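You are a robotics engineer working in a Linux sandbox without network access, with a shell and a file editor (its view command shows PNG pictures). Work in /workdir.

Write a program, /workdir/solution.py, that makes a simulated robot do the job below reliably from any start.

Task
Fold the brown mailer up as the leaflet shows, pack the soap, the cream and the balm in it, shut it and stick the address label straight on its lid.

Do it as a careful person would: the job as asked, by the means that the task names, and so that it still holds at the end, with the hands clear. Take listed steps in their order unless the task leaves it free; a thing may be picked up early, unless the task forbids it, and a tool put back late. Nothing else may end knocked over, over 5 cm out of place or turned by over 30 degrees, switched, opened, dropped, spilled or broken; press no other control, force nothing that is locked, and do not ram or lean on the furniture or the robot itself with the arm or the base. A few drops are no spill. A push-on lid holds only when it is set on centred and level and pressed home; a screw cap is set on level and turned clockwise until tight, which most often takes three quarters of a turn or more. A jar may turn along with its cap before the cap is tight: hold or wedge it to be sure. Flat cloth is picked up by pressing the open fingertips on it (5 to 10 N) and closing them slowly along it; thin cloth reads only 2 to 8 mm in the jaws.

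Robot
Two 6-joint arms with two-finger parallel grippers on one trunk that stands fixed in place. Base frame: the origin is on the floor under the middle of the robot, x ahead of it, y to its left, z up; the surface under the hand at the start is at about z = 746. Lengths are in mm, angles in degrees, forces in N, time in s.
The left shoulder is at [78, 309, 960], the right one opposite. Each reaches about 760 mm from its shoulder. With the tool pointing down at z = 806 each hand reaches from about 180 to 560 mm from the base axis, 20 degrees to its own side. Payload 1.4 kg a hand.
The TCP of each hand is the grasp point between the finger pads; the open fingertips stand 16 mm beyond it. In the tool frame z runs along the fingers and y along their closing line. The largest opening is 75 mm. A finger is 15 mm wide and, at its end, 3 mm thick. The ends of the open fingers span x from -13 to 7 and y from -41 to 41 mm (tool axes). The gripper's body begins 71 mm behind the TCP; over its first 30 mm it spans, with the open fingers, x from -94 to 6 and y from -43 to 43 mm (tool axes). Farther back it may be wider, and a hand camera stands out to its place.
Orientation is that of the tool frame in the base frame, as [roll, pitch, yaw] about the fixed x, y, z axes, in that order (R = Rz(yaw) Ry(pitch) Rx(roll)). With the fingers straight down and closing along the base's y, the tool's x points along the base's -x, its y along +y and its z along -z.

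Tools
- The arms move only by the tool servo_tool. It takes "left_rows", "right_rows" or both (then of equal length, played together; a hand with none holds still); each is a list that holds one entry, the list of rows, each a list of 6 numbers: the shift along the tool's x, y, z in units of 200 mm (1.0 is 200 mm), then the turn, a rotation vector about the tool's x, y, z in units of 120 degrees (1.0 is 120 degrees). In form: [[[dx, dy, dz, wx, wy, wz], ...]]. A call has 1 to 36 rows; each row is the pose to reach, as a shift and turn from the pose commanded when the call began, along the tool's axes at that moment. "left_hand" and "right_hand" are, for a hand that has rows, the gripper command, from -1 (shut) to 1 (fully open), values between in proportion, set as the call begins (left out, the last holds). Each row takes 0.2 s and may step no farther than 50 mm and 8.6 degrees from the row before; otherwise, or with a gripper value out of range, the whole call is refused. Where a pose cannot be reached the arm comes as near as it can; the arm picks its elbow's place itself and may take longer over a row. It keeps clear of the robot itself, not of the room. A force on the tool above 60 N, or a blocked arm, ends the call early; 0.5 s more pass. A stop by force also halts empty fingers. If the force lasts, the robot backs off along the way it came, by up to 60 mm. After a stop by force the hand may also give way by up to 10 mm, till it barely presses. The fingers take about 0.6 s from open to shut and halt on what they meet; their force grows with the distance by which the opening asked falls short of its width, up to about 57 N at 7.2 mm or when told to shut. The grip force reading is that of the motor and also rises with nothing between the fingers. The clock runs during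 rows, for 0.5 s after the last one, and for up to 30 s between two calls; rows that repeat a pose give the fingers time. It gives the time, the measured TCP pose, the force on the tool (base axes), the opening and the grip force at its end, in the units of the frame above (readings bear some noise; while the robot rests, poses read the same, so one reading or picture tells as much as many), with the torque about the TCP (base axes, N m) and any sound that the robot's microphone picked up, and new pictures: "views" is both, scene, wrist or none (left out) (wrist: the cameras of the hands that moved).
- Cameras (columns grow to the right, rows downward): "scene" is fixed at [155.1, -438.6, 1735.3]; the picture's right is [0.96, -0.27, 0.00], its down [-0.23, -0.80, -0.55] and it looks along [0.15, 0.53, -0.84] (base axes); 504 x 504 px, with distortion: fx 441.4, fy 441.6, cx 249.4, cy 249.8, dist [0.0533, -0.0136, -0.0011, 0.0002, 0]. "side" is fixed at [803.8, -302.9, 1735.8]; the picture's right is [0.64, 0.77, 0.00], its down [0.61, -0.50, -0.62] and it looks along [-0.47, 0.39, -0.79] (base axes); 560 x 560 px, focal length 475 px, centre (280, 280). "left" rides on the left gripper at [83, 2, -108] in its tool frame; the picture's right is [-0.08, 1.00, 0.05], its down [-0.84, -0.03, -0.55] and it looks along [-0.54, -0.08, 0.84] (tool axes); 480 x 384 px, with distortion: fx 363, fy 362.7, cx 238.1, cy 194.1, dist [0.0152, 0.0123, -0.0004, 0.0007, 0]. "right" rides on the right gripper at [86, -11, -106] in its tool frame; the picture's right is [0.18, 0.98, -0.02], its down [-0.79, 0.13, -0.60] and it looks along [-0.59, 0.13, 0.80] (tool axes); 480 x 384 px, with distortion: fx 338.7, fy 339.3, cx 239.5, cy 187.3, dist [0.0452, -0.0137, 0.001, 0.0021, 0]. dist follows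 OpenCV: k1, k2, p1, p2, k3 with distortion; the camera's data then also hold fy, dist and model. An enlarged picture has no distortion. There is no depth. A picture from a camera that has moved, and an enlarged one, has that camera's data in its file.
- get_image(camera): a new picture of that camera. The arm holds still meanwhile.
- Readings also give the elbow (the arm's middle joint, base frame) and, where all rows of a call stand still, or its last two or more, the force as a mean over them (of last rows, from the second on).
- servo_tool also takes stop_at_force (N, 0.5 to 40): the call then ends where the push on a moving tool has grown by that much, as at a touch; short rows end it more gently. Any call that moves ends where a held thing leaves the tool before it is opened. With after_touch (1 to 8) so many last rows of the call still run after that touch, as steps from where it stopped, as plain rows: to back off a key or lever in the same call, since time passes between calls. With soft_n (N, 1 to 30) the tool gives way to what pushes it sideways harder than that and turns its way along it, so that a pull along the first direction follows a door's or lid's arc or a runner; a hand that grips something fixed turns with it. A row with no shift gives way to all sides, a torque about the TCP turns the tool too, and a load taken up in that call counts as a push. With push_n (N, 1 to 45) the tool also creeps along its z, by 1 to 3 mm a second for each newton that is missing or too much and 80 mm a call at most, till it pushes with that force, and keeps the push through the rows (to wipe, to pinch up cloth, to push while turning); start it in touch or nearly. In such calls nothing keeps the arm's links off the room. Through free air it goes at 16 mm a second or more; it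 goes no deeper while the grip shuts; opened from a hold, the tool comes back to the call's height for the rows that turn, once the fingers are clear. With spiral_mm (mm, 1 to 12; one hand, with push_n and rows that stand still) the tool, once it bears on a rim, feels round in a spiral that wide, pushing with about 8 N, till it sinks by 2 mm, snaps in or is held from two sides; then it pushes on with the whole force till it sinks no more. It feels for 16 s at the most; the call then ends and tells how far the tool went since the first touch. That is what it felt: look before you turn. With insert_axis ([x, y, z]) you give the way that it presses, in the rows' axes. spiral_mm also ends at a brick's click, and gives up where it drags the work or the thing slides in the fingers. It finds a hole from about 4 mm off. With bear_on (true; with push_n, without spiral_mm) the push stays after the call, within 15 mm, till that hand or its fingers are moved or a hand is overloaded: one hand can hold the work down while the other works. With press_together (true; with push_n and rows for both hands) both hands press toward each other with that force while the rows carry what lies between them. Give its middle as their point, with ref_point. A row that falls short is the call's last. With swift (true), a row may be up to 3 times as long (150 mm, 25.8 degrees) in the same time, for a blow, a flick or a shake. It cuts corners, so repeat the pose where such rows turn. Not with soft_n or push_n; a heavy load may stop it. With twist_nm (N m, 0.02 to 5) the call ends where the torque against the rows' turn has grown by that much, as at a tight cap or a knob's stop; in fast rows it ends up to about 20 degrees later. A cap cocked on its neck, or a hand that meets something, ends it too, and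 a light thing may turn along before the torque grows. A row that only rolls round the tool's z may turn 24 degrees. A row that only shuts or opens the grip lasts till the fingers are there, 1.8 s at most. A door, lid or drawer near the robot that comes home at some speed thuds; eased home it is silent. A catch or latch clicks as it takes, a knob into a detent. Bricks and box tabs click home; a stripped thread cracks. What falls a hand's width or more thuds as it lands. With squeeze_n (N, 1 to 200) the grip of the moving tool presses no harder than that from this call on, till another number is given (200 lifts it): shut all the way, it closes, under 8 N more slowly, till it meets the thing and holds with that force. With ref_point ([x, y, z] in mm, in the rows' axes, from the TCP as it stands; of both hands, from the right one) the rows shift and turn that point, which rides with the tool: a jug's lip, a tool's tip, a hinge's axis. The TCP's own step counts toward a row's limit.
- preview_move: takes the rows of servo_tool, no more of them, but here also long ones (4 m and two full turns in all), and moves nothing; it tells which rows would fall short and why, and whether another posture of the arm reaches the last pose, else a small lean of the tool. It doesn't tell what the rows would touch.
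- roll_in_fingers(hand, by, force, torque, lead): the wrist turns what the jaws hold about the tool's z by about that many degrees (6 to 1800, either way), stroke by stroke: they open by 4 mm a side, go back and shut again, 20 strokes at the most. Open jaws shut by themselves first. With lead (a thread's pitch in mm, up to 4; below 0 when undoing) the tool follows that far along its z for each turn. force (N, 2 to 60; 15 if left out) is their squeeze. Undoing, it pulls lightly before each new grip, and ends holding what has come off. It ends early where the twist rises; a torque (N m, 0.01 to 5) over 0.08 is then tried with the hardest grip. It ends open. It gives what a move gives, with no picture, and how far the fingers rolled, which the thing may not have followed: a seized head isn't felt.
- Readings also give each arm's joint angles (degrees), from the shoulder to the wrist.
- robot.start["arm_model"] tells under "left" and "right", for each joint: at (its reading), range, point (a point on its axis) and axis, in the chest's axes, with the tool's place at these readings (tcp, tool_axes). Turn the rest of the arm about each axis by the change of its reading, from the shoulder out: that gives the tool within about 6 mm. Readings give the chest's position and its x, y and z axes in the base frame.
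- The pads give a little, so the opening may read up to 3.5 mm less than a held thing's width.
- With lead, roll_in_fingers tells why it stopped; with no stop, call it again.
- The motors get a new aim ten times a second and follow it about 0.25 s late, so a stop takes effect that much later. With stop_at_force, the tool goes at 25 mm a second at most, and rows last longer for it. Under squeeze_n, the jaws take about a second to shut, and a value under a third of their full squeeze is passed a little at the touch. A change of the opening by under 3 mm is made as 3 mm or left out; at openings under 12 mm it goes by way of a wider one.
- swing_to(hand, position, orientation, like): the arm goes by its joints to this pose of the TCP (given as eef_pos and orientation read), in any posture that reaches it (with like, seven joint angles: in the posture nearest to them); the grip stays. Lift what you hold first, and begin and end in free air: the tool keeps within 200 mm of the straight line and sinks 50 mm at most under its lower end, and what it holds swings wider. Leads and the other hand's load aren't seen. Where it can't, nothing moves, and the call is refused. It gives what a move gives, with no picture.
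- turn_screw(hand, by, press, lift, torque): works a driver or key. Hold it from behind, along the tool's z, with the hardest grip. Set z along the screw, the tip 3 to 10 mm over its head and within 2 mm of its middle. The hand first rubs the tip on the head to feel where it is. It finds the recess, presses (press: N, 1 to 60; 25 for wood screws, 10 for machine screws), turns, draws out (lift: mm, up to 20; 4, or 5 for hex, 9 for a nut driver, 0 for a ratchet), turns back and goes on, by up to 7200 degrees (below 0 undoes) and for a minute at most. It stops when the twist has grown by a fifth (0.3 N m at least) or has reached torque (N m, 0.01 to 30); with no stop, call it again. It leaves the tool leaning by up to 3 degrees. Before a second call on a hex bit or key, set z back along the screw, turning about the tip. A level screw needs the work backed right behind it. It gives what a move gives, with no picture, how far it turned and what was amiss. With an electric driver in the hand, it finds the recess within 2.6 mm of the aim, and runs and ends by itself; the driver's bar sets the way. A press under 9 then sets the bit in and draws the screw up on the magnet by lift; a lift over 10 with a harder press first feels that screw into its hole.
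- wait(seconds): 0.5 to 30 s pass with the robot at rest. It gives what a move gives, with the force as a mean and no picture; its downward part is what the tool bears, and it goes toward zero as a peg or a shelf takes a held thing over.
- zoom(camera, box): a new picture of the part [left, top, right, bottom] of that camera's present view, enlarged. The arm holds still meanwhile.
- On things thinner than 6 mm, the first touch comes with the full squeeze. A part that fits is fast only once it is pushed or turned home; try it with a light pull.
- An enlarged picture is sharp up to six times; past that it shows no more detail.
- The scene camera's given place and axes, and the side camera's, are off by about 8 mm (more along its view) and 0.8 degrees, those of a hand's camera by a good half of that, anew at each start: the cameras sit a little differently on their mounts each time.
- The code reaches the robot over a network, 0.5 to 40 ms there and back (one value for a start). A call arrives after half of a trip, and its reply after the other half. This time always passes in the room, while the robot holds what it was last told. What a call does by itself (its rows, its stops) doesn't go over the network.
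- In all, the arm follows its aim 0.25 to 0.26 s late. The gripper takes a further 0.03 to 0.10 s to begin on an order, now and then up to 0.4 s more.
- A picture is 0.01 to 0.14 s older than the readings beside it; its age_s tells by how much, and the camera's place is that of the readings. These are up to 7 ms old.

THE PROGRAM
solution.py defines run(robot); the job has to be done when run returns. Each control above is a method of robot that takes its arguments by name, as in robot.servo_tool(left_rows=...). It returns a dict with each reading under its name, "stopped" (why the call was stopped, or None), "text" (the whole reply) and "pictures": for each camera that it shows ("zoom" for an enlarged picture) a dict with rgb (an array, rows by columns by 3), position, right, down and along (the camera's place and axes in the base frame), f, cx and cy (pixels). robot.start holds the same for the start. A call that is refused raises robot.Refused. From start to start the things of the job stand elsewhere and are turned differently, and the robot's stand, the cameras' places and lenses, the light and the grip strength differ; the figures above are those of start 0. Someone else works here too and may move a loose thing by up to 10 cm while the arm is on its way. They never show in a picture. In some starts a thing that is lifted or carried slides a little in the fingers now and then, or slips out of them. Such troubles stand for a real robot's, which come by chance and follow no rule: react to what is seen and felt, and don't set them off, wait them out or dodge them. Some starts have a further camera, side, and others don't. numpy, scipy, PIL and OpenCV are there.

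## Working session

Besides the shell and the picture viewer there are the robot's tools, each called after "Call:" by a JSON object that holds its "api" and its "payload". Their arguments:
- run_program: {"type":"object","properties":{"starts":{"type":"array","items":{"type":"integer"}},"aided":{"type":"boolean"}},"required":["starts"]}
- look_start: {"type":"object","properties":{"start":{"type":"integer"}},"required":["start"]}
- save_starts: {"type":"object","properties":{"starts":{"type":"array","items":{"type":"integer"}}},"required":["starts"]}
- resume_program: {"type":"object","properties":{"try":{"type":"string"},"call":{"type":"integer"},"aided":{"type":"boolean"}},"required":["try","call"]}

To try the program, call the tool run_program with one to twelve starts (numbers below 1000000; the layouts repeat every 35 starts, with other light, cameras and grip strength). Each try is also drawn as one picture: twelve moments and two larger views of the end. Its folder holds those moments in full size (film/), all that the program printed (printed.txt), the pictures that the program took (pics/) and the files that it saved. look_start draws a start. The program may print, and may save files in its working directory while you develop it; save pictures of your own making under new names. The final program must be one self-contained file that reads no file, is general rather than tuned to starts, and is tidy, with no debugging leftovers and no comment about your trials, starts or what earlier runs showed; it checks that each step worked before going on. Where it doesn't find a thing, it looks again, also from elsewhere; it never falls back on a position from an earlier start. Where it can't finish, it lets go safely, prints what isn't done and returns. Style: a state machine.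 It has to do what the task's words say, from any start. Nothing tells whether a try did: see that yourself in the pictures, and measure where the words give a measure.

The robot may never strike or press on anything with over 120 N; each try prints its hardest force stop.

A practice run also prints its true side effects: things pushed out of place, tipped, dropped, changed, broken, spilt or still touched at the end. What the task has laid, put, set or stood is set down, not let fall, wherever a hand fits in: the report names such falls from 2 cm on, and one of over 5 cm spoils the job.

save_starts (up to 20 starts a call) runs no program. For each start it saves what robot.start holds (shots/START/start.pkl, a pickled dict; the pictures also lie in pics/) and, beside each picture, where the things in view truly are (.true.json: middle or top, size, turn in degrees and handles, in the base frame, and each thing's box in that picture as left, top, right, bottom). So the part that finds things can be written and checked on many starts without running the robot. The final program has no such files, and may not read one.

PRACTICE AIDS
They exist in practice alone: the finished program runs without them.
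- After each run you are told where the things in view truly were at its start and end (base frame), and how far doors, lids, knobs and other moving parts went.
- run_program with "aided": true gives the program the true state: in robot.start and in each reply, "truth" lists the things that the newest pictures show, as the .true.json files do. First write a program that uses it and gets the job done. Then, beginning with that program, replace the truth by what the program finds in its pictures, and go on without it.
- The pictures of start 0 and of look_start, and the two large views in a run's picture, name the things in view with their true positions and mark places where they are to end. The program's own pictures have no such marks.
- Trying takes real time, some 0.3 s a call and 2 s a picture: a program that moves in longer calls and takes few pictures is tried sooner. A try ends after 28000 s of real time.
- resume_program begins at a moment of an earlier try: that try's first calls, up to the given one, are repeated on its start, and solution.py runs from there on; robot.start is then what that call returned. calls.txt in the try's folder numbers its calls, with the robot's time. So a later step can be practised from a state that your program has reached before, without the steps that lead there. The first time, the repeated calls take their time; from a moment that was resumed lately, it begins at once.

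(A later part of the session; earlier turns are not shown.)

```bash
cd /workdir && cat src/c_rig.py src/d_plan.py
```

```text
from b_card import *  # DEV


# ---------------------------------------------------------------- the arms
# The work frame has the base's axes, with z = 0 on the table top.

TIP = vec(0, 0, 16)
FRICTION = vec(0.15, 0.39, 0.18, 0.14, 0.24, 0.23)
BACKLASH = 0.13
# Errors of an arm: joint zeros, joint scales, sag of the wrist, stand, camera mount.
ERROR_MEAN = np.r_[0, 0.6, 0.4, 0, 0, 0, -0.2, 0, -0.4, 0, -0.2, 0, 0.4, 0.1, 0.2, 0.13,
                   0, 0, 0, 0, -0.9, 0, np.zeros(6)]
ERROR_SIGMA = np.r_[1.2, 1.2, 1.2, 2.5, 2.5, 2.5, 0.3, 0.8, 0.6, 0.7, 0.5, 0.2, 0.3, 0.3, 0.1, 0.1,
                    20, 20, 12, 0.4, 0.5, 1.0, 5, 4, 5, 0.4, 0.4, 0.4]
# Half the thickness of the shut fingers along the tool's z.
FINGER_Z, FINGER_HALF = vec(-63, -53, -12, 16), vec(23.3, 23.3, 6.3, 1.9)


class Failure(Exception):
    """A step that cannot be finished."""


def tool_pose(tip, pointing, front):
    """Tool pose with the fingertips at tip, the fingers along pointing and the camera toward front."""
    z = unit(np.asarray(pointing, float))
    y = unit(np.cross(z, front))
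    return tip_pose(tip, np.c_[np.cross(y, z), y, z])


def tip_pose(tip, r):
    return frame(r, np.asarray(tip, float) - r @ TIP)


def shifted(t, d):
    return frame(t[:3, :3], t[:3, 3] + d)


def reading(reply, hand):
    turn = Rotation.from_euler("xyz", reply[hand + "_orientation"], degrees=True)
    return frame(turn.as_matrix(), reply[hand + "_eef_pos"])


class Arm:
    """One arm: what it reads, what it was last told, and where its tool truly is."""

    def __init__(self, start, hand, table):
        self.hand, self.chain = hand, Chain(start, hand)
        self.stand = frame(p=(0, 0, -table))
        self.errors = ERROR_MEAN.copy()
        self.aim = reading(start, hand)
        self.mount = inv(self.aim) @ View(start["pictures"][hand]).pose
        self.way = np.zeros(6)
        self.sights, self.outline = [], None
        self.q, self.slack = self.chain.at, 0.0
        self.read(start)
        self.wanted = self.q

    def read(self, reply):
        seed = np.array(reply[self.hand + "_joint angles"], float)[JOINTS]
        q = self.chain.solve(reading(reply, self.hand), seed)[0]
        self.slack = np.clip(self.slack + (q[0] - self.q[0]) / BACKLASH, -1, 1)
        self.q = q
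        self.opening = reply[self.hand + "_grip_width"]
        self.force = np.array(reply.get(self.hand + "_mean force", reply[self.hand + "_contact_force"]), float)

    def true_pose(self, q, slack, errors=None):
        e = self.errors if errors is None else errors
        tool, points, axes = self.chain.links(q)
        load = (np.cross(apply(tool, vec(-44, 0, -115)) - points[3:5], -0.011 * EZ) * axes[3:5]).sum(1)
        dq = e[:6] + e[6:12] * (q - vec(20, 50, 70, 45, 90, 0)) / 100
        dq[0] -= BACKLASH * slack
        dq[3:5] += e[12:14] * load + e[14:16] * np.tanh(load / 0.1)
        foot = frame(rotvec(e[19:22]), e[16:19] + points[0]) @ frame(p=-points[0])
        return self.stand @ foot @ self.chain.links(q + dq)[0]

    @property
    def pose(self):
        return self.true_pose(self.q, self.slack)

    @property
    def tip(self):
        return apply(self.pose, TIP)

    @property
    def goal(self):
        return self.true_pose(self.wanted, self.way[0])

    def eye(self, errors=None):
        e = self.errors if errors is None else errors
        return self.mount @ frame(rotvec(e[25:28]), e[22:25])

    def posture(self, poses):
        """Nearly exact joint readings for many true tool poses, and the places of the arm's joints."""
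        foot = self.stand @ frame(rotvec(self.errors[19:22]), self.errors[16:19] + self.chain.points[0])
        foot = foot @ frame(p=-self.chain.points[0])
        q, joints = self.chain.posture(inv(foot) @ np.asarray(poses))
        return q - self.errors[:6], apply(foot, joints)

    def joints(self, pose, slack=0.0):
        exact = self.posture(pose)[0]
        q = np.clip(exact, self.chain.low, self.chain.high)
        for _ in range(2):
            q = q + wrap(exact - self.posture(self.true_pose(q, slack))[0])
        return q

    def rows(self, path):
        """Rows for true tool poses, each led a little so that the joints' friction is made up for."""
        aims = []
        for pose in path:
            q = self.joints(pose, self.way[0])
            if self.chain.margin(q) < -3:
                raise Failure(f"the {self.hand} hand cannot reach its next pose")
            way = np.clip(self.way + (q - self.wanted) / 0.12, -1, 1)
            q[0] += BACKLASH * (way[0] - self.way[0])
            self.wanted, self.way = q, way
            aims.append(self.chain.links(np.clip(q + FRICTION * way, self.chain.low + 1, self.chain.high - 1))[0])
        back, self.aim = inv(self.aim), aims[-1]
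        return [[float(v) for v in np.r_[d[:3, 3] / 200, logrot(d[:3, :3]) / 120]] for d in (back @ a for a in aims)]

    def restart(self):
        """After a call that ended early the command lies where the tool is."""
        self.aim, self.wanted, self.way = self.chain.links(self.q)[0], self.q, np.zeros(6)

    def view(self, picture):
        """The hand camera's picture, with its true pose and with the fingers masked."""
        view = View(picture)
        view.pose = self.pose @ self.eye()
        for s in (1, -1):
            for rim in ([(7, 16), (-7, 16), (7, -12), (-34, -12)], [(7, -12), (-34, -12), (7, -66), (-96, -50)]):
                corners = [(x, s * (self.opening / 2 + k * np.interp(z - 13 * (z < -20), FINGER_Z, FINGER_HALF)), z)
                           for x, z in rim for k in (0, 1)] + [(7, s * (self.opening / 2 + 23.3), -53)] * (rim[0][1] < 0)
                hull = cv2.convexHull(np.round(view.project(np.array(corners), self.eye())).astype(np.int32))
                cv2.fillConvexPoly(view.free, hull, 0)
        body = [(x, y, z) for x in (7, -96) for y in (-62, 62) for z in (-60, -80)]
        cv2.fillConvexPoly(view.free, cv2.convexHull(view.project(np.array(body), self.eye()).astype(np.int32)), 0)
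        view.free = cv2.erode(view.free, np.ones((7, 7) if self.outline else (31, 31)))
        return view

    def trace_fingers(self, views):
        """Find the outline of the shut fingers in pictures with different backgrounds."""
        view = views[0]
        light = cv2.GaussianBlur(np.median([v.layers[..., 0] for v in views], axis=0), (0, 0), 0.8)
        z = np.r_[np.arange(12, -10, -2.0), np.arange(-16, -48, -3.0)]
        half = np.interp(z, FINGER_Z, FINGER_HALF)
        places = np.vstack([np.c_[0 * z + 6.3, s * half, z] for s in (1, -1)] + [[6.1, 0, 15.6]] * 6)
        outward = np.vstack([np.tile(s * EY, (len(z), 1)) for s in (1, -1)] + [unit(EX + EZ)] * 6)
        px = view.project(places, self.mount)
        across = unit(view.project(places + outward, self.mount) - px)
        shifts = np.stack(np.meshgrid(np.arange(-30, 31), np.arange(-30, 31)), -1).reshape(-1, 1, 2)
        contrast = sample(light, px + shifts + 2 * across) - sample(light, px + shifts - 2 * across)
        px = px + shifts[np.argmax(contrast.sum(1))]
        offsets = np.arange(-9, 9.1, 0.5)
        rise = np.gradient(np.exp(sample(light, px[:, None] + offsets[:, None] * across[:, None])), axis=1)
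        offset, _ = peaks(offsets, rise / rise.max(), 8)
        self.outline = (view, places, across, px + offset[:, None] * across)

    def calibrate(self):
        """Fit the arm's errors to the camera poses that were measured against the blank."""
        def residual(e):
            parts = [root @ gap(seen, inv(place) @ self.true_pose(q, slack, e) @ self.eye(e))
                     for q, slack, place, seen, root in self.sights]
            if self.outline:
                view, places, across, found = self.outline
                parts.append(((view.project(places, self.eye(e)) - found) * across).sum(1) / 3)
            return np.concatenate(parts + [(e - ERROR_MEAN) / ERROR_SIGMA])

        count = 6 * len(self.sights)
        for _ in range(2):
            r = residual(self.errors)
            jac = np.stack([(residual(self.errors + d) - r) / 0.01 for d in 0.01 * np.eye(len(ERROR_MEAN))], 1)
            w = np.ones(len(r))
            for _ in range(8):
                step = -np.linalg.solve(jac.T @ (jac * w[:, None]), jac.T @ (w * r))
                misfit = ((r + jac @ step)[:count].reshape(-1, 6) ** 2).mean(1)
                w[:count] = np.repeat(1 / (1 + misfit / 3), 6)
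            self.errors = self.errors + step
        return misfit


def steps_between(a, b, shift, turn):
    d = gap(a, b)
    return max(1, math.ceil(np.linalg.norm(d[:3]) / shift), math.ceil(np.linalg.norm(d[3:]) / turn))


def through(start, poses, speed):
    """Row poses along straight lines through the given poses, at about speed mm/s."""
    path = []
    for a, b in zip([start] + list(poses), poses):
        n = steps_between(a, b, min(0.2 * speed, 42), 7.0)
        at_tip = frame(p=TIP)
        path += [blend(a @ at_tip, b @ at_tip, (i + 1) / n) @ inv(at_tip) for i in range(n)]
    return path


class Rig:
    """Both arms and the cameras, moved and read in the work frame."""

    def __init__(self, robot):
        self.robot = robot
        start = robot.start
        self.table = start["chest position"][2] - 210
        self.arms = {h: Arm(start, h, self.table) for h in HANDS}
        self.fixed = {c: View(p) for c, p in start["pictures"].items() if c not in HANDS}
        for view in self.fixed.values():
            view.pose = shifted(view.pose, -self.table * EZ)
        self.heard = ""

    def call(self, tool, **args):
        reply = getattr(self.robot, tool)(**args)
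        if "left_eef_pos" in reply:
            for arm in self.arms.values():
                arm.read(reply)
        self.heard += " ".join(str(v) for k, v in reply.items() if "sound" in k or "heard" in k)
        trace(self, tool, args, reply)  # TRACE
        return reply

    def play(self, paths, grips=None, **options):
        """Run row poses for one or both hands. Returns False where the call ended early."""
        count = max(len(p) for p in paths.values())
        paths = {h: p + p[-1:] * (count - len(p)) for h, p in paths.items()}
        for first in range(0, count, 36):
            args = {h + "_rows": [self.arms[h].rows(p[first:first + 36])] for h, p in paths.items()}
            for h, width in (grips or {}).items():
                args[h + "_hand"] = float(np.clip(width / 37.5 - 1, -1, 1))
            reply = self.call("servo_tool", **args, **options)
            short = any("out of reach" in key for key in reply)
            for h in paths:
                if reply["stopped"] or short:
                    self.arms[h].restart()
                elif abs(self.arms[h].way[0]) == 1:
                    self.arms[h].slack = self.arms[h].way[0]
            if reply["stopped"] or short:
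                return False
        return True

    def line(self, hand, poses, speed=100, grip=None, **options):
        path = through(self.arms[hand].goal, poses, speed)
        return self.play({hand: path}, None if grip is None else {hand: grip}, **options)

    def grip(self, hand, width, rows=3, **options):
        return self.play({hand: [self.arms[hand].goal] * rows}, {hand: width}, **options)

    def sweep(self, hand, a, b):
        """Row poses from a to b: the fingertips go straight while the wrist turns the way its joints allow."""
        arm = self.arms[hand]
        qa, qb = arm.joints(a), arm.joints(b)
        pa, pb = apply(a, TIP), apply(b, TIP)
        n = steps_between(a, b, 40, 7.0)
        while True:
            path = [tip_pose(pa + s * (pb - pa), arm.true_pose(qa + s * (qb - qa), 0.0)[:3, :3])
                    for s in np.arange(1, n + 1) / n]
            if arm.chain.margin(arm.posture(path)[0]).min() < 1:
                path = [arm.true_pose(qa + s * (qb - qa), 0.0) for s in np.arange(1, n + 1) / n]
            if all(steps_between(p, q, 44, 7.6) == 1 for p, q in zip([a] + path, path)):
                return path
            n += 1 + n // 10

    def picture(self, camera):
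        picture = self.call("get_image", camera=camera)["pictures"][camera]
        if camera in HANDS:
            return self.arms[camera].view(picture)
        view = View(picture)
        view.pose = self.fixed[camera].pose
        return view

    def close_up(self, camera, points):
        """An enlarged picture from a fixed camera that takes in these points."""
        whole = self.fixed[camera]
        px = whole.project(points, whole.pose)
        size = np.array(whole.rgb.shape[1::-1])
        half = np.clip(0.5 * np.ptp(px, axis=0).max() + 6, size.min() / 12, size.min() / 2)
        middle = np.clip(0.5 * (px.min(0) + px.max(0)), half, size - half)
        box = [int(round(v)) for v in np.r_[middle - half, middle + half]]
        view = View(self.call("zoom", camera=camera, box=box)["pictures"]["zoom"])
        view.pose = whole.pose
        return view
from c_rig import *  # DEV


# ---------------------------------------------------------------- room to move

def hand_spheres(opening):
    """Spheres (x, y, z, radius) in tool axes that fill the gripper and its camera."""
    spheres = []
    for z in (14, 9, 3, -4, -12, -21, -31, -42, -53):
        r = np.interp(z, FINGER_Z, FINGER_HALF) / 2
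        back = np.interp(z, (-53, -46, -33, 16), (-95, -73, -53, -6))
        for x in np.linspace(6.5 - r, back + 1.3 * r, 2 + int((6.5 - back) / (8 + 2 * r))):
            spheres += [(x, s * (opening / 2 + r), z, r + 0.5) for s in (1, -1)]
    reach = max(39, opening / 2 + 24) - 11
    spheres += [(x, y, -74, 14) for x in np.linspace(-4, -85, 4) for y in np.linspace(-reach, reach, 4)]
    spheres += [(-44, 0, z, 30) for z in (-105, -135)] + [(-80, 0, -98, 17), (84, 0, -120, 21)]
    spheres += [(x, 0, -120, 9) for x in (-5, 15, 35, 55)]
    return np.array(spheres, float)


LINK_BLEND = np.array([np.eye(5)[i] * (1 - s) + np.eye(5)[i + 1] * s for i in (0, 1) for s in np.arange(0, 1, 0.2)]
                      + list(np.eye(5)[2:]))
LINK_RADII = vec(48, 38, 38, 38, 48, 52, 42, 38, 38, 38, 44, 38, 42)


def body_spheres(arm, poses, opening=0.0):
    """Centres (pose, sphere, 3) and radii of the whole arm at these tool poses, and its joints' margins."""
    poses = np.asarray(poses)
    q, joints = arm.posture(poses)
    hand = hand_spheres(opening)
    centres = hand[:, :3] @ np.swapaxes(poses[..., :3, :3], -1, -2) + poses[..., None, :3, 3]
    return np.concatenate([centres, LINK_BLEND @ joints], -2), np.r_[hand[:, 3], LINK_RADII], arm.chain.margin(q)


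def box_distance(points, place, half):
    d = np.abs(apply(inv(place), points)) - half
    return np.linalg.norm(np.maximum(d, 0), axis=-1) + np.minimum(d.max(-1), 0)


def sphere_gap(a, ra, b, rb):
    """Least gap between two sets of spheres; leading axes broadcast."""
    a, b = a.astype(np.float32), b.astype(np.float32)
    d2 = (a * a).sum(-1)[..., :, None] + (b * b).sum(-1)[..., None, :] - 2 * a @ np.swapaxes(b, -1, -2)
    return (np.sqrt(np.maximum(d2, 0)) - (ra[:, None] + rb).astype(np.float32)).min((-1, -2))


def card_distance(points, place, angles, skip=()):
    """Distance of points from the mailer's panels, each taken as its bounding plate."""
    best = np.full(points.shape[:-1], 1e3)
    for name, t in folded(angles).items():
        if name not in skip:
            low, high = PANELS[name].outline.min(0), PANELS[name].outline.max(0)
            middle = place @ t @ frame(p=(*(low + high) / 2, MID))
            best = np.minimum(best, box_distance(points, middle, vec(*(high - low) / 2, MID)))
    return best


def leaning(heading, tilt, spin):
    """Tool axes with the wrist leant by tilt toward heading and the camera toward about spin (degrees)."""
    return rot(rot(EZ, heading) @ EY, tilt) @ rot(EZ, spin + 180) @ DOWN
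```

```bash
cd /workdir && cat src/e_survey.py src/z_dev.py exp/e2.py; cat tools/build.py tools/show.py tools/last
```

```text
from d_plan import *  # DEV


# ---------------------------------------------------------------- the bench

def other(hand):
    return HANDS[1 - HANDS.index(hand)]


class Bench:
    """What is known of the table, and the moves that any step may use."""

    def __init__(self, robot):
        self.rig = Rig(robot)
        self.arms = self.rig.arms
        self.place = None
        self.angles = {}
        self.obstacles = {"stand": (placed(30, 0, 0, 845 - self.rig.table), vec(150, 430, 40))}

    def room(self, hand, poses, opening=0.0, floor=0.0, card=True):
        """Per pose, the least room (mm) to the table, the things on it, the other arm and the joints' ends."""
        centres, radii, margin = body_spheres(self.arms[hand], poses, opening)
        mate = self.arms[other(hand)]
        theirs, their_radii, _ = body_spheres(mate, mate.pose, mate.opening)
        free = centres[..., 2] - floor
        for place, half in self.obstacles.values():
            free = np.minimum(free, box_distance(centres, place, half))
        if card and self.place is not None:
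            free = np.minimum(free, card_distance(centres, self.place, self.angles))
        return np.minimum(np.minimum((free - radii).min(-1), 6 * margin),
                          sphere_gap(centres, radii, theirs, their_radii) - 8)

    def route(self, hand, target, opening):
        """Row poses through free air to the target; it goes over or round what is in the way."""
        arm = self.arms[hand]
        start = arm.goal
        need = min(12.0, self.room(hand, [start, target], opening).min() - 1.5)
        home = apply(arm.stand, arm.chain.points[0]) * vec(1, 1.15, 0) + 240 * EX
        best = (-1e9, None)
        for height, draw in ((0, 0), (50, 0), (100, 0), (160, 0), (100, 0.5), (220, 0), (160, 1), (250, 0.5),
                             (290, 0), (250, 1)):
            stops = [start] + [shifted(p, EZ * max(0, height - apply(p, TIP)[2])) for p in (start, target)] + [target]
            if draw:
                stops[2:2] = [shifted(p, draw * (home - p[:3, 3]) * vec(1, 1, 0)) for p in stops[1:3]]
            stops = [start] + [self.within_reach(hand, p) for p in stops[1:-1]] + [target]
            path = [p for a, b in zip(stops, stops[1:]) if np.abs(gap(a, b)).max() > 0.05
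                    for p in self.rig.sweep(hand, a, b)] or [target]
            fine = [blend(a, b, s) for a, b in zip([start] + path, path) for s in (0.25, 0.5, 0.75, 1)]
            room = self.room(hand, fine, opening).min()
            if room >= need:
                return path
            if room > best[0]:
                best = (room, path)
        if best[0] < min(need, 0) - 3:
            raise Failure(f"there is no free way for the {hand} hand")
        return best[1]

    def within_reach(self, hand, pose):
        arm = self.arms[hand]
        for _ in range(6):
            q = arm.posture(pose)[0]
            if q[2] > 0:
                break
            pose = shifted(pose, 25 * unit((apply(arm.stand, arm.chain.points[0]) - pose[:3, 3]) * vec(1, 1, 0)))
        if arm.chain.margin(q) > 3:
            return pose
        return arm.true_pose(np.clip(q, arm.chain.low + 3, arm.chain.high - 3), 0.0)

    def go(self, hand, target, grip=None, then=(), speed=60):
        """Travel to the target, then on along straight lines through the poses in then."""
        opening = max(self.arms[hand].opening, grip or 0)
        for _ in range(3):
            path = self.route(hand, target, opening)
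            if then:
                path += [target] + through(target, then, speed)
            if self.rig.play({hand: path}, None if grip is None else {hand: grip}):
                return
        raise Failure(f"the {hand} hand was stopped on its way")

    def rest_pose(self, hand):
        return self.arms[hand].true_pose(vec(-35, -8, 112, 68, 90, 0), 0.0)

    def park(self, *hands):
        self.rig.play({h: self.route(h, self.rest_pose(h), self.arms[h].opening) for h in hands},
                      {h: 0 for h in hands})

    def find_blank(self):
        """Place the flat blank by the fixed cameras, and those cameras by the blank."""
        found = {}
        for camera in self.rig.fixed:
            view = self.rig.picture(camera)
            ahead = placed(400, 0, 0)
            place, _ = search_blank(view, inv(ahead) @ view.pose, (200, 300), np.arange(-180, 180, 3), 5)
            place = ahead @ place
            view = self.rig.close_up(camera, apply(place, cut_edges({})[0] * 1.08))
            place = place @ search_blank(view, inv(place) @ view.pose, (24, 24), np.arange(-4, 4.1), 2)[0]
            seen, _, good, share = fit_camera(view, inv(place) @ view.pose, {}, [25, 25, 15, 1, 1, 2],
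                                              [6, 4, 3, 2, 1.5, 1.2])
            note("blank", camera, good, share, place[:2, 3])  # TRACE
            if good > 130 and share > 0.35:
                found[camera] = (good, place, seen)
        if not found:
            return False
        self.place = max(found.values(), key=lambda f: f[0])[1]
        for camera, (_, _, seen) in found.items():
            self.rig.fixed[camera].pose = self.place @ seen
        self.trusted = list(found)
        return True

    def sight_blank(self, hand, view, wide):
        """Measure the hand camera's pose against the flat blank and keep it for the arm's calibration."""
        arm = self.arms[hand]
        pose = inv(self.place) @ view.pose
        if wide:
            pose = inv(search_blank(view, pose, (70, 70), np.arange(-10.5, 10.6, 1.5), 3)[0]) @ pose
        seen, info, good, share = fit_camera(view, pose, {}, [30, 30, 30, 5, 5, 5], [8, 6, 4, 3, 2, 1.5, 1.2])
        note("sight", hand, good, share, gap(inv(self.place) @ arm.pose, seen @ inv(arm.eye())))  # TRACE
        if good < 60 or share < 0.62:
            return not wide and self.sight_blank(hand, view, True)
        spread = 3 * np.linalg.inv(info + 1e-6 * np.eye(6)) + np.diag([0.3] * 3 + [0.05] * 3) ** 2
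        arm.sights.append((arm.q, arm.slack, self.place, seen, np.linalg.cholesky(np.linalg.inv(spread)).T))
        return True

    def calibrate(self, hand):
        """Look at the blank from many sides, to learn where this hand truly is."""
        arm, s = self.arms[hand], SIGN[hand]
        views = []
        for x, y, z, heading, tilt, spin in (
                (-20, 90, 190, 0, 0, 180), (0, 110, 140, 90, 20, 120), (30, 130, 100, 90, 10, 75),
                (60, 120, 80, 80, 40, 170), (-30, 150, 80, 90, 50, 215), (-20, 60, 90, 100, 40, 270),
                (-50, 0, 110, 180, 35, 260), (20, -40, 120, 0, 0, 225), (-60, -70, 100, 270, 15, 170),
                (-60, 40, 90, 190, 40, 90), (110, 60, 110, 180, 25, 100), (60, 40, 100, 20, 20, 165),
                (-80, 80, 75, 0, 15, 190)):
            tip = self.place[:3, 3] + vec(x, s * y, z)
            options = [tip_pose(tip, leaning(s * heading, tilt * k, s * (180 + (spin - 180) * k)))
                       for k in (1, 0.85, 0.7, 0.5, 0.3)] + [tip_pose(tip, leaning(s * 150, 25, s * 170))]
            usable = np.flatnonzero(self.room(hand, options) > 20)
            if not len(usable):
                continue
            self.go(hand, options[usable[0]])
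            views.append(self.rig.picture(hand))
            if len(views) in (3, 8):
                arm.trace_fingers(views)
            if self.sight_blank(hand, views[-1], len(arm.sights) < 5):
                misfit = arm.calibrate()
        if len(arm.sights) < 6 or np.median(misfit) > 4:
            raise Failure(f"the {hand} hand's camera does not make out the blank")
        note("calibrated", hand, misfit, arm.errors)  # TRACE

# ---------------------------------------------------------------- development only
import pickle, base64, zlib, time, traceback
np.set_printoptions(precision=1, suppress=True, linewidth=250)
DEV = dict(calls=0, log=[], notes=[], truth=None, clock=0)
def note(*a):
    DEV['notes'].append('[%d %.0fs] ' % (DEV['calls'], DEV['clock']) + ' '.join('%.2f' % x if isinstance(x, float) else str(x) for x in a))
def trace(rig, tool, args, reply):
    DEV['calls'] += 1
    DEV['clock'] = reply.get('clock', DEV['clock'])
    if 'truth' in reply: DEV['truth'] = reply['truth']
    odd = {k: v for k, v in reply.items() if v and not any(w in k for w in ('text', 'clock', '_eef', '_orient', 'force', '_torque', '_grip', 'joint', 'elbow', 'chest', 'truth', 'pictures'))}
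    if odd and tool not in ('zoom',): note('!!', odd)
    job = DEV.get('job')
    DEV['log'].append(dict(n=DEV['calls'], tool=tool, reply=reply, pose={h: a.pose for h, a in rig.arms.items()}, goal={h: a.goal for h, a in rig.arms.items()},
        eye={h: a.eye() for h, a in rig.arms.items()}, q={h: (a.q, a.slack, a.opening) for h, a in rig.arms.items()}, fixed={c: v.pose for c, v in rig.fixed.items()},
        place=getattr(job, 'place', None), angles=dict(getattr(job, 'angles', {})), wall=time.time()))
def tr(*names):
    out = []
    for t in DEV['truth'] or []:
        n = t['name'].replace('brown mailer ', '').replace(' wall', '').replace('left ', 'L').replace('right ', 'R')
        if 'now' in t and 'mailer' in t['name'] and (abs(t['now']) > 1 or n in names): out.append('%s=%.0f' % (n, t['now']))
        if n == 'brown mailer': out.append('box%s yaw%.0f tilt%s' % ([int(v) for v in t['centre']], t['yaw'] + 90, t['tilt']))
    return 'TRUE ' + ' '.join(out)
def _freeze(o):
    if isinstance(o, View):
        return ('@View', {k: (v.shape if k == 'rgb' else v) for k, v in o.__dict__.items() if k not in ('layers', 'free')})
    if isinstance(o, dict): return {k: _freeze(v) for k, v in o.items()}
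    if isinstance(o, (list, tuple)): return type(o)(_freeze(v) for v in o)
    if globals().get(type(o).__name__) is type(o) and hasattr(o, '__dict__'):
        return ('@' + type(o).__name__, {k: _freeze(v) for k, v in o.__dict__.items() if k != 'robot'})
    return o
def _thaw(o):
    if isinstance(o, tuple) and len(o) == 2 and isinstance(o[0], str) and o[0][0] == '@':
        c = globals()[o[0][1:]]; x = c.__new__(c); x.__dict__.update({k: _thaw(v) for k, v in o[1].items()})
        if c is View: x.rgb = np.zeros(x.rgb, np.uint8)
        return x
    if isinstance(o, dict): return {k: _thaw(v) for k, v in o.items()}
    if isinstance(o, (list, tuple)): return type(o)(_thaw(v) for v in o)
    return o
def checkpoint(job, name):
    pickle.dump((DEV['calls'], _freeze(job.__dict__)), open('ck_%d.pkl' % DEV['calls'], 'wb'))
    note('== CHECKPOINT', name, tr())
def revive(cls, robot):
    if not CHECKPOINT:
        job = cls(robot)
    else:
        DEV['calls'], d = pickle.loads(zlib.decompress(base64.b64decode(CHECKPOINT)))
        job = cls.__new__(cls); job.__dict__.update(_thaw(d)); job.rig.robot = robot
    DEV['job'] = job
    return job
def snap(job, size=190, cams=('scene', 'side'), at=(30, 0, 40)):
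    for c in cams:
        if c in job.rig.fixed: job.rig.close_up(c, apply(job.place, np.array(at) + size * np.r_[np.eye(3)[:2], -np.eye(3)[:2]]))
def run(robot):
    t = time.time()
    try:
        main(robot)
    except Exception:
        note(traceback.format_exc()); print(traceback.format_exc()[-500:])
    note('wall %.0f cpu %.0f' % (time.time() - t, time.process_time()))
    open('notes.txt', 'w').write('\n'.join(DEV['notes']) + '\n')
    pickle.dump(DEV['log'], open('log.pkl', 'wb'))
def main(robot):
    job=revive(Bench,robot); rig=job.rig
    job.obstacles = {"stand": (placed(30, 0, 0, 845 - rig.table), vec(150, 430, 40))}
    M=job.place
    def T(p,R): return M@tip_pose(p,R)
    def st(tag,h):
        a=job.arms[h]; note(tag,h,'goal',apply(inv(M)@a.goal,TIP),'is',apply(inv(M),a.tip),'F',a.force,tr())
    R=leaning(70,30,180)
    job.go('left',T((30,60,25),R),then=[T((30,60,3-22),R)]); st('hold','left')
    h='right'; R=leaning(-90,20,-90)
    R=rot(EY,-5)@R
    def arc(r,a): return T((-DEPTH-r*math.cos(math.radians(a)),-60,r*math.sin(math.radians(a))),R)
    job.go(h,shifted(arc(72,0),25*EZ),then=[shifted(arc(72,0),-1*EZ)]); st('down',h)
    rig.picture(h)
    rig.line(h,[arc(60,0)],20); st('in',h)
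    for a in (4,10,20,30,45,60):
        rig.line(h,[arc(60,a)],25); st(a,h)
        if a in(10,45): snap(job,120,at=(-80,-40,20)); rig.picture(h)
    rig.line(h,[arc(80,60)],50); st('off',h)
    for k in range(2):
        rig.call('wait',seconds=1.5); st('wait',h)
    snap(job); rig.picture(h)
    checkpoint(job,'flip1')
"""build.py exp/NAME.py [checkpoint.pkl] -> solution.py (development build)"""
import sys,glob,base64,zlib
parts=[open(f).read() for f in sorted(glob.glob('/workdir/src/[a-z]_*.py'))]
s='\n'.join(l for p in parts for l in p.split('\n') if not l.endswith('# DEV'))
ck=base64.b64encode(zlib.compress(open(sys.argv[2],'rb').read())).decode() if len(sys.argv)>2 else ''
s+='\nCHECKPOINT = %r\n'%ck+open(sys.argv[1]).read()
compile(s,'solution.py','exec')
open('/workdir/solution.py','w').write(s)
"""show.py [run] [-c cols] [-s scale] [-n from to] [-k cams]: contact sheet of a run's pictures"""
import sys,glob,pickle,cv2,numpy as np,argparse
sys.path.insert(0,'/workdir/tools')
from sheet import sheet
p=argparse.ArgumentParser(); p.add_argument('run',nargs='?'); p.add_argument('-c',type=int,default=3); p.add_argument('-s',type=int,default=420); p.add_argument('-n',type=int,nargs=2,default=(0,99999)); p.add_argument('-i',type=int,nargs='*'); p.add_argument('-k',default='')
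a=p.parse_args()
run=sorted(glob.glob('/workdir/runs/'+(a.run or '')+'*'))[-1]
ims=[]
for e in pickle.load(open(run+'/log.pkl','rb')):
    for c,pic in e['reply'].get('pictures',{}).items():
        if a.n[0]<=e['n']<=a.n[1] and (not a.k or c in a.k) and (not a.i or e['n'] in a.i):
            im=pic['rgb']; k=a.s/im.shape[1]; im=cv2.resize((255*np.clip(im/np.percentile(im,99.5),0,1)**.75).astype(np.uint8),None,fx=k,fy=k,interpolation=cv2.INTER_AREA if k<1 else cv2.INTER_CUBIC)
            cv2.putText(im,'%d %s'%(e['n'],c),(4,16),0,.5,(0,255,255),1); ims.append(im)
print(run,len(ims)); sheet(ims,min(a.c,len(ims)),'/workdir/view/a.png')
#!/bin/bash
ls -d /workdir/runs/* | sort | tail -1
```

View /workdir/start0/pics/000_scene.png

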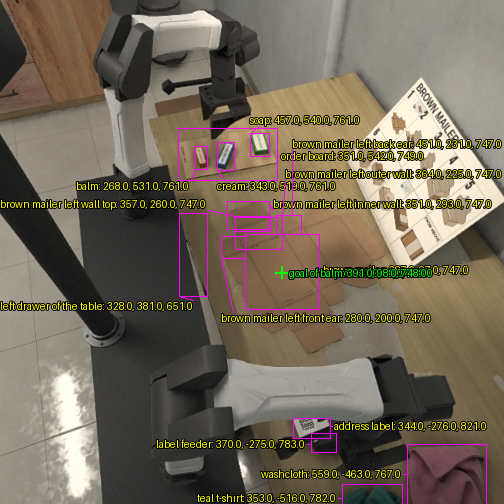

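```bash
cd /workdir && cat runs/007_start31/notes.txt; ls runs/007_start31 runs/007_start31/film; cat shots/31/*scene*.true.json | head -c 6000; ls shots/31
```

```text
[60 79s] hold left goal [-133.8  470.4  217.2] is [-132.7  471.9  214.7] F [-0.8  0.3 -0.3] TRUE box[377, -42, 746] yaw-1 tilt0
[61 85s] down right goal [-126.8 -390.3  213.4] is [-125.6 -389.6  210.6] F [-1.8  3.2 -2.3] TRUE box[377, -42, 746] yaw-1 tilt0
[63 86s] in right goal [-126.8 -390.3  213.4] is [-125.6 -389.6  210.6] F [-1.8  3.2 -2.3] TRUE box[377, -42, 746] yaw-1 tilt0
[64 87s] 4 right goal [-126.8 -390.3  213.4] is [-125.6 -389.6  210.6] F [-1.8  3.2 -2.3] TRUE box[377, -42, 746] yaw-1 tilt0
[65 88s] 10 right goal [-126.8 -390.3  213.4] is [-125.6 -389.6  210.6] F [-1.8  3.2 -2.3] TRUE box[377, -42, 746] yaw-1 tilt0
[69 89s] 20 right goal [-126.8 -390.3  213.4] is [-125.6 -389.6  210.6] F [-1.8  3.2 -2.3] TRUE box[377, -42, 746] yaw-1 tilt0
[70 90s] 30 right goal [-126.8 -390.3  213.4] is [-125.6 -389.6  210.6] F [-1.8  3.2 -2.3] TRUE box[377, -42, 746] yaw-1 tilt0
[71 91s] 45 right goal [-126.8 -390.3  213.4] is [-125.6 -389.6  210.6] F [-1.8  3.2 -2.3] TRUE box[377, -42, 746] yaw-1 tilt0
[75 93s] 60 right goal [-126.8 -390.3  213.4] is [-125.6 -389.6  210.6] F [-1.8  3.2 -2.3] TRUE box[377, -42, 746] yaw-1 tilt0
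[76 94s] off right goal [-126.8 -390.3  213.4] is [-125.6 -389.6  210.6] F [-1.8  3.2 -2.3] TRUE box[377, -42, 746] yaw-1 tilt0
[77 96s] wait right goal [-126.8 -390.3  213.4] is [-125.6 -389.6  210.6] F [-1.8  3.2 -2.3] TRUE box[377, -42, 746] yaw-1 tilt0
[78 98s] wait right goal [-126.8 -390.3  213.4] is [-125.6 -389.6  210.6] F [-1.8  3.2 -2.3] TRUE box[377, -42, 746] yaw-1 tilt0
[81 98s] == CHECKPOINT flip1 TRUE box[377, -42, 746] yaw-1 tilt0
[81 98s] wall 30 cpu 1
runs/007_start31:
calls.txt
ck_81.pkl
film
film.png
log.pkl
notes.txt
pics
printed.txt
solution.py

runs/007_start31/film:
00_0s.png
01_6s.png
02_17s.png
03_24s.png
04_37s.png
05_42s.png
06_58s.png
07_66s.png
08_79s.png
09_85s.png
10_96s.png
11_98s.png
pics
start.pklcat: 'shots/31/*scene*.true.json': No such file or directory
```

```bash
cd /workdir && sed -i 's/job.rig.robot = robot$/job.rig.robot = robot; job.arms = job.rig.arms/' src/z_dev.py && grep -n "job.arms" src/z_dev.py; python3 -c "
import pickle,numpy as np,sys
sys.path.insert(0,'src')
from e_survey import *
np.set_printoptions(precision=1,suppress=True)
for e in pickle.load(open('runs/007_start31/log.pkl','rb')):
    M=e['place']
    print(e['n'],e['tool'],[apply(inv(M)@e['pose'][h],TIP) for h in HANDS],apply(inv(M)@e['goal']['right'],TIP),e['reply'].get('right_contact_force'))
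"; python3 -c "
import json
for t in json.load(open('/workdir/shots/31/pics/000_scene.true.json')): print(t)
" 2>/dev/null | cut -c1-600 || ls shots/31/pics; ls shots/31/pics
```

```text
49:        job = cls.__new__(cls); job.__dict__.update(_thaw(d)); job.rig.robot = robot; job.arms = job.rig.arms
60 servo_tool [array([30.7, 56. ,  3.3]), array([-125.6, -389.9,  210.6])] [-126.8 -390.3  213.4] [-1.2, 0.7, -0.9]
61 servo_tool [array([30.9, 55.7,  3.6]), array([-130. ,  -60.2,    1.5])] [-128.5  -60.    -1. ] [-1.1, -1.7, 11.3]
62 get_image [array([30.9, 55.7,  3.6]), array([-130. ,  -60.2,    1.5])] [-128.5  -60.    -1. ] None
63 servo_tool [array([30.9, 55.6,  3.5]), array([-129.2,  -60.6,    1.3])] [-116.5  -60.    -0. ] [-3.5, -1.1, 8.1]
64 servo_tool [array([30.9, 55.5,  3.6]), array([-121.3,  -61.3,    3.6])] [-116.4  -60.     4.2] [-0.5, 0.8, -1.9]
65 servo_tool [array([30.9, 55.5,  3.6]), array([-116.6,  -57.6,   11.5])] [-115.6  -60.    10.4] [-0.3, 1.2, -0.8]
66 zoom [array([30.9, 55.5,  3.6]), array([-116.6,  -57.6,   11.5])] [-115.6  -60.    10.4] None
67 zoom [array([30.9, 55.5,  3.6]), array([-116.6,  -57.6,   11.5])] [-115.6  -60.    10.4] None
68 get_image [array([30.9, 55.5,  3.6]), array([-116.6,  -57.6,   11.5])] [-115.6  -60.    10.4] None
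69 servo_tool [array([30.9, 55.5,  3.6]), array([-114.9,  -58.8,   20.2])] [-112.9  -60.    20.5] [-0.5, 0.4, -1.2]
70 servo_tool [array([30.9, 55.5,  3.6]), array([-109.8,  -59.6,   29.8])] [-108.5  -60.    30. ] [0.7, -0.1, -0.6]
71 servo_tool [array([30.9, 55.2,  3.3]), array([-99.4, -60.1,  42.2])] [-98.9 -60.   42.4] [-0.6, 0.7, -0.2]
72 zoom [array([30.9, 55.2,  3.3]), array([-99.4, -60.1,  42.2])] [-98.9 -60.   42.4] None
73 zoom [array([30.9, 55.2,  3.3]), array([-99.4, -60.1,  42.2])] [-98.9 -60.   42.4] None
74 get_image [array([30.9, 55.2,  3.3]), array([-99.4, -60.1,  42.2])] [-98.9 -60.   42.4] None
75 servo_tool [array([30.9, 55.2,  3.3]), array([-86.3, -59.9,  52.4])] [-86.5 -60.   52. ] [-0.6, 0.2, -0.6]
76 servo_tool [array([30.9, 55.2,  3.3]), array([-96.3, -59.8,  69.9])] [-96.5 -60.   69.3] [1.2, 0.7, -1.2]
77 wait [array([30.9, 55.2,  3.3]), array([-96.3, -59.8,  69.9])] [-96.5 -60.   69.3] [0.3, 0.4, -1.0]
78 wait [array([30.9, 55.2,  3.3]), array([-96.3, -59.8,  69.9])] [-96.5 -60.   69.3] [0.5, 0.0, -0.9]
79 zoom [array([30.9, 55.2,  3.3]), array([-96.3, -59.8,  69.9])] [-96.5 -60.   69.3] None
80 zoom [array([30.9, 55.2,  3.3]), array([-96.3, -59.8,  69.9])] [-96.5 -60.   69.3] None
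81 get_image [array([30.9, 55.2,  3.3]), array([-96.3, -59.8,  69.9])] [-96.5 -60.   69.3] None
time_s
things
000_left.json
000_left.png
000_left.true.json
000_right.json
000_right.png
000_right.true.json
000_scene.json
000_scene.png
000_scene.true.json
000_side.json
000_side.png
000_side.true.json
```

```bash
cd /workdir && python3 -c "
import json
for t in json.load(open('/workdir/shots/31/pics/000_scene.true.json'))['things']: print(t)
" | cut -c1-520; cat runs/007_start31/printed.txt | head; python3 -c "
import pickle
l=pickle.load(open('runs/007_start31/log.pkl','rb'))
print(l[3]['reply']['text'])
print([k for k in l[3]['reply']])
"
```

```text
{'name': 'brown mailer', 'centre': [376.0, -38.0, 746.0], 'size': [196.0, 113.0, 3.0], 'yaw': -91.0, 'tilt': 0, 'foot_top_z': [744.0, 747.0], 'box': [249, 241, 308, 306]}
{'name': 'soap', 'centre': [579.0, 367.0, 759.0], 'size': [78.0, 45.0, 18.0], 'yaw': -118.0, 'tilt': 0, 'foot_top_z': [750.0, 768.0], 'box': [109, 395, 165, 452]}
{'name': 'brown mailer inside', 'top': [380.0, -38.0, 747.0], 'size': [152.0, 86.0], 'yaw': -91.0}
{'name': 'cream', 'centre': [484.0, 358.0, 760.0], 'size': [104.0, 32.0, 19.0], 'yaw': 49.0, 'tilt': 0, 'foot_top_z': [750.0, 769.0], 'box': [165, 396, 230, 454]}
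{'name': 'balm', 'centre': [420.0, 368.0, 759.0], 'size': [75.0, 23.0, 19.0], 'yaw': -140.0, 'tilt': 0, 'foot_top_z': [750.0, 769.0], 'box': [213, 414, 262, 455]}
{'name': 'address label', 'centre': [374.0, -398.0, 819.0], 'size': [76.0, 114.0, 0.0], 'yaw': -81.0, 'tilt': 0, 'foot_top_z': [819.0, 820.0], 'box': [268, 151, 315, 167]}
{'name': 'label feeder', 'centre': [399.0, -394.0, 782.0], 'size': [120.0, 118.0, 75.0], 'yaw': -81.0, 'tilt': 0, 'foot_top_z': [744.0, 819.0], 'box': [256, 149, 306, 196]}
{'name': 'teal t-shirt', 'centre': [297.0, -599.0, 781.0], 'corners': [[406.0, -553.0, 750.0], [215.0, -549.0, 748.0], [188.0, -663.0, 749.0], [313.0, -679.0, 752.0]], 'top_z': 868.0, 'own_corners': [[291.0, -678.0, 746.0], [285.0, -605.0, 746.0], [393.0, -556.0, 745.0], [210.0, -647.0, 745.0]], 'lies_open': 0.19, 'neck': [315.0, -516.0, 749.0], 'box': [285, 106, 354, 163]}
{'name': 'brown mailer right inner wall', 'centre': [374.0, -237.0, 746.0], 'handles': [[374.0, -261.0, 746.0]], 'moves': 'turns', 'axis': [-1.0, 0.01, 0.0], 'pivot': [374.0, -206.0, 746.0], 'now': 0.0, 'shut_open': [90.0, 0.0], 'box': [263, 208, 307, 226]}
{'name': 'brown mailer right wall top', 'centre': [374.0, -203.0, 746.0], 'moves': 'turns', 'axis': [-1.0, 0.01, 0.0], 'pivot': [374.0, -199.0, 746.0], 'now': 0.0, 'shut_open': [90.0, 0.0], 'box': [263, 223, 307, 228]}
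{'name': 'washcloth', 'centre': [508.0, -575.0, 766.0], 'corners': [[585.0, -532.0, 761.0], [467.0, -490.0, 756.0], [410.0, -638.0, 747.0], [520.0, -643.0, 760.0]], 'top_z': 806.0, 'own_corners': [[493.0, -622.0, 747.0], [571.0, -539.0, 747.0], [474.0, -552.0, 784.0], [410.0, -638.0, 747.0]], 'lies_open': 0.28, 'box': [217, 129, 283, 161]}
{'name': 'brown mailer right front ear', 'centre': [288.0, -157.0, 746.0], 'handles': [[292.0, -177.0, 746.0]], 'moves': 'turns', 'axis': [-1.0, 0.01, 0.0], 'pivot': [286.0, -132.0, 746.0], 'now': -0.0, 'shut_open': [90.0, 0.0], 'box': [309, 232, 334, 248]}
{'name': 'brown mailer right outer wall', 'centre': [375.0, -168.0, 746.0], 'moves': 'turns', 'axis': [-1.0, 0.01, 0.0], 'pivot': [375.0, -136.0, 746.0], 'now': -0.0, 'shut_open': [90.0, 0.0], 'box': [259, 224, 309, 245]}
{'name': 'order board', 'centre': [484.0, 379.0, 747.0], 'size': [156.0, 286.0, 6.0], 'yaw': -88.0, 'tilt': 0, 'foot_top_z': [744.0, 750.0], 'box': [91, 391, 288, 499]}
{'name': 'brown mailer right back ear', 'centre': [462.0, -159.0, 746.0], 'handles': [[457.0, -179.0, 746.0]], 'moves': 'turns', 'axis': [-1.0, 0.01, 0.0], 'pivot': [464.0, -134.0, 746.0], 'now': 0.0, 'shut_open': [90.0, 0.0], 'box': [233, 226, 259, 241]}
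{'name': 'left drawer of the table', 'centre': [431.0, 290.0, 649.0], 'handles': [[241.0, 303.0, 659.0]], 'moves': 'slides', 'axis': [-1.0, 0.07, 0.0], 'now': 0.0, 'shut_open': [0.0, 310.0]}
clock: 86.0
left_eef_pos: [410.2, 22.6, 761.3]
left_orientation: [-149.7, -10.2, 173.5]
left_contact_force: [-2.6, 1.8, 6.7]
left_torque: [0.0, -0.03, 0.0]
left_grip_width: 0.0
left_grip_force: 41.8
left_joint angles: [25.2, 60.6, 0.0, 71.7, 46.4, 58.2, 21.8]
left_elbow: [286.1, 193.0, 1090.1]
right_eef_pos: [239.8, -95.3, 763.2]
right_orientation: [-178.3, 22.9, -91.3]
right_contact_force: [-3.5, -1.1, 8.1]
right_torque: [-0.11, 0.02, -0.04]
right_grip_width: 0.0
right_grip_force: 41.6
right_joint angles: [46.0, 15.3, 0.0, 145.3, 1.1, 76.0, -40.1]
right_elbow: [122.1, -236.1, 1214.9]
right joints allow a turn about the tool's z of: [40.0, -30.0]
chest position: [-0.3, -0.1, 960.1]
chest axes: [[1.0, 0.0, 0.0002], [0.0, 1.0, 0.0], [-0.0002, 0.0, 1.0]]
['stopped', 'text', 'clock', 'left_eef_pos', 'left_orientation', 'left_contact_force', 'left_torque', 'left_grip_width', 'left_grip_force', 'left_joint angles', 'left_elbow', 'right_eef_pos', 'right_orientation', 'right_contact_force', 'right_torque', 'right_grip_width', 'right_grip_force', 'right_joint angles', 'right_elbow', "right joints allow a turn about the tool's z of", 'chest position', 'chest axes', 'truth', 'pictures']
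```

```bash
cd /workdir && cat > exp/e3.py <<'EOF'
def main(robot):
    job=revive(Bench,robot); rig=job.rig
    job.obstacles = {"stand": (placed(30, 0, 0, 845 - rig.table), vec(150, 430, 40))}
    M=job.place
    def T(p,R): return M@tip_pose(p,R)
    def st(tag,h):
        a=job.arms[h]; note(tag,h,'goal',apply(inv(M)@a.goal,TIP),'is',apply(inv(M),a.tip),'F',a.force,tr())
    R=leaning(70,30,180)
    job.go('left',T((30,60,25),R),then=[T((30,60,3-16),R)]); st('hold','left')
    checkpoint(job,'hold')
    h='right'; R=leaning(-90,8,-90)
    R=rot(EY,-10)@R
    def arc(r,a): return T((-DEPTH-r*math.cos(math.radians(a)),-60,r*math.sin(math.radians(a))),R)
    job.go(h,shifted(arc(70,0),25*EZ),then=[shifted(arc(70,0),-0*EZ)]); st('down',h)
    for r in (62,56,52):
        rig.line(h,[arc(r,0)],20); st('in',h)
    rig.picture(h)
    for a in (3,6,10,20,30,45,60):
        rig.line(h,[arc(54,a)],25); st(a,h)
        if a in(10,45): snap(job,120,at=(-80,-40,20)); rig.picture(h)
    rig.line(h,[arc(80,60)],50); st('off',h)
    for k in range(3):
        rig.call('wait',seconds=1.5); st('wait',h)
    snap(job); rig.picture(h)
    checkpoint(job,'flip1')
EOF
python3 tools/build.py exp/e3.py runs/006_start31/ck_59.pkl
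```

```text
(no output)
```

Call:
{"api": "resume_program", "payload": {"try": "006_start31", "call": 59, "aided": true}}

```text
start 31: the program ran to its end; ended at 101 s after 26 calls; force stops 0; side effects: order is still touched; picture: runs/008_start31/film.png
truly, at the start (base frame, mm): brown mailer middle [376.0, -38.0, 746.0], turned -91.0 degrees; soap middle [579.0, 367.0, 759.0], turned -118.0 degrees; brown mailer inside top [380.0, -38.0, 747.0], turned -91.0 degrees; cream middle [484.0, 358.0, 760.0], turned 49.0 degrees; balm middle [420.0, 368.0, 759.0], turned -140.0 degrees; address label middle [374.0, -398.0, 819.0], turned -81.0 degrees; label feeder middle [399.0, -394.0, 782.0], turned -81.0 degrees; teal t-shirt middle [297.0, -599.0, 781.0], its own corners (two of the hem, then the upper outer ends) [[291.0, -678.0, 746.0], [285.0, -605.0, 746.0], [393.0, -556.0, 745.0], [210.0, -647.0, 745.0]], the middle of its top edge [315.0, -516.0, 749.0], 19% lying open; brown mailer right inner wall middle [374.0, -237.0, 746.0], turned to 0.0 degrees (shut 90.0, open 0.0); brown mailer right wall top middle [374.0, -203.0, 746.0], turned to 0.0 degrees (shut 90.0, open 0.0); washcloth middle [508.0, -575.0, 766.0], its own corners [[493.0, -622.0, 747.0], [571.0, -539.0, 747.0], [474.0, -552.0, 784.0], [410.0, -638.0, 747.0]], 28% lying open; brown mailer right front ear middle [288.0, -157.0, 746.0], turned to -0.0 degrees (shut 90.0, open 0.0); brown mailer right outer wall middle [375.0, -168.0, 746.0], turned to -0.0 degrees (shut 90.0, open 0.0); order board middle [484.0, 379.0, 747.0], turned -88.0 degrees; brown mailer right back ear middle [462.0, -159.0, 746.0], turned to 0.0 degrees (shut 90.0, open 0.0); left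 drawer of the table middle [431.0, 290.0, 649.0], slid to 0.0 (shut 0.0, open 310.0)
truly, at the end (base frame, mm): brown mailer middle [378.0, -41.0, 746.0], turned -90.0 degrees; soap middle [579.0, 367.0, 759.0], turned -118.0 degrees; brown mailer inside top [382.0, -41.0, 747.0], turned -90.0 degrees; cream middle [484.0, 358.0, 760.0], turned 49.0 degrees; balm middle [420.0, 368.0, 759.0], turned -140.0 degrees; address label middle [374.0, -398.0, 819.0], turned -81.0 degrees; brown mailer left outer wall middle [378.0, 89.0, 746.0], turned to 0.0 degrees (shut 90.0, open 0.0); brown mailer left back ear middle [465.0, 78.0, 746.0], turned to 0.0 degrees (shut 90.0, open 0.0); brown mailer back wall middle [466.0, -41.0, 746.0], turned to -0.0 degrees (shut 90.0, open 0.0); brown mailer front wall middle [290.0, -41.0, 746.0], turned to 0.0 degrees (shut 90.0, open 0.0); brown mailer left wall top middle [378.0, 124.0, 746.0], turned to -0.0 degrees (shut 90.0, open 0.0); brown mailer right front ear middle [291.0, -161.0, 746.0], turned to 0.0 degrees (shut 90.0, open 0.0); brown mailer left front ear middle [291.0, 79.0, 746.0], turned to 0.0 degrees (shut 90.0, open 0.0); brown mailer left inner wall middle [378.0, 158.0, 746.0], turned to -0.0 degrees (shut 90.0, open 0.0); brown mailer left lid wing middle [553.0, 69.0, 746.0], turned to 0.0 degrees (shut 90.0, open 0.0); brown mailer right outer wall middle [377.0, -171.0, 746.0], turned to 0.0 degrees (shut 90.0, open 0.0)
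truly, parts that move: brown mailer right inner wall turns from 90 (shut) to 0 (open) degrees: 0 at the start, 0 to 0 on the way, 0 at the end; brown mailer right wall top turns from 90 (shut) to 0 (open) degrees: 0 at the start, 0 to 0 on the way, 0 at the end; brown mailer right front ear turns from 90 (shut) to 0 (open) degrees: -0 at the start, -0 to -0 on the way, 0 at the end; brown mailer right outer wall turns from 90 (shut) to 0 (open) degrees: -0 at the start, -0 to -0 on the way, 0 at the end; brown mailer right back ear turns from 90 (shut) to 0 (open) degrees: 0 at the start, 0 to 0 on the way, 0 at the end; left drawer of the table slides from 0 (shut) to 310 (open) mm: 0 at the start, 0 to 0 on the way, 0 at the end; right drawer of the table slides from 0 (shut) to 310 (open) mm: 0 at the start, 0 to 0 on the way, 0 at the end; brown mailer left inner wall turns from 90 (shut) to 0 (open) degrees: 0 at the start, 0 to 0 on the way, -0 at the end
```

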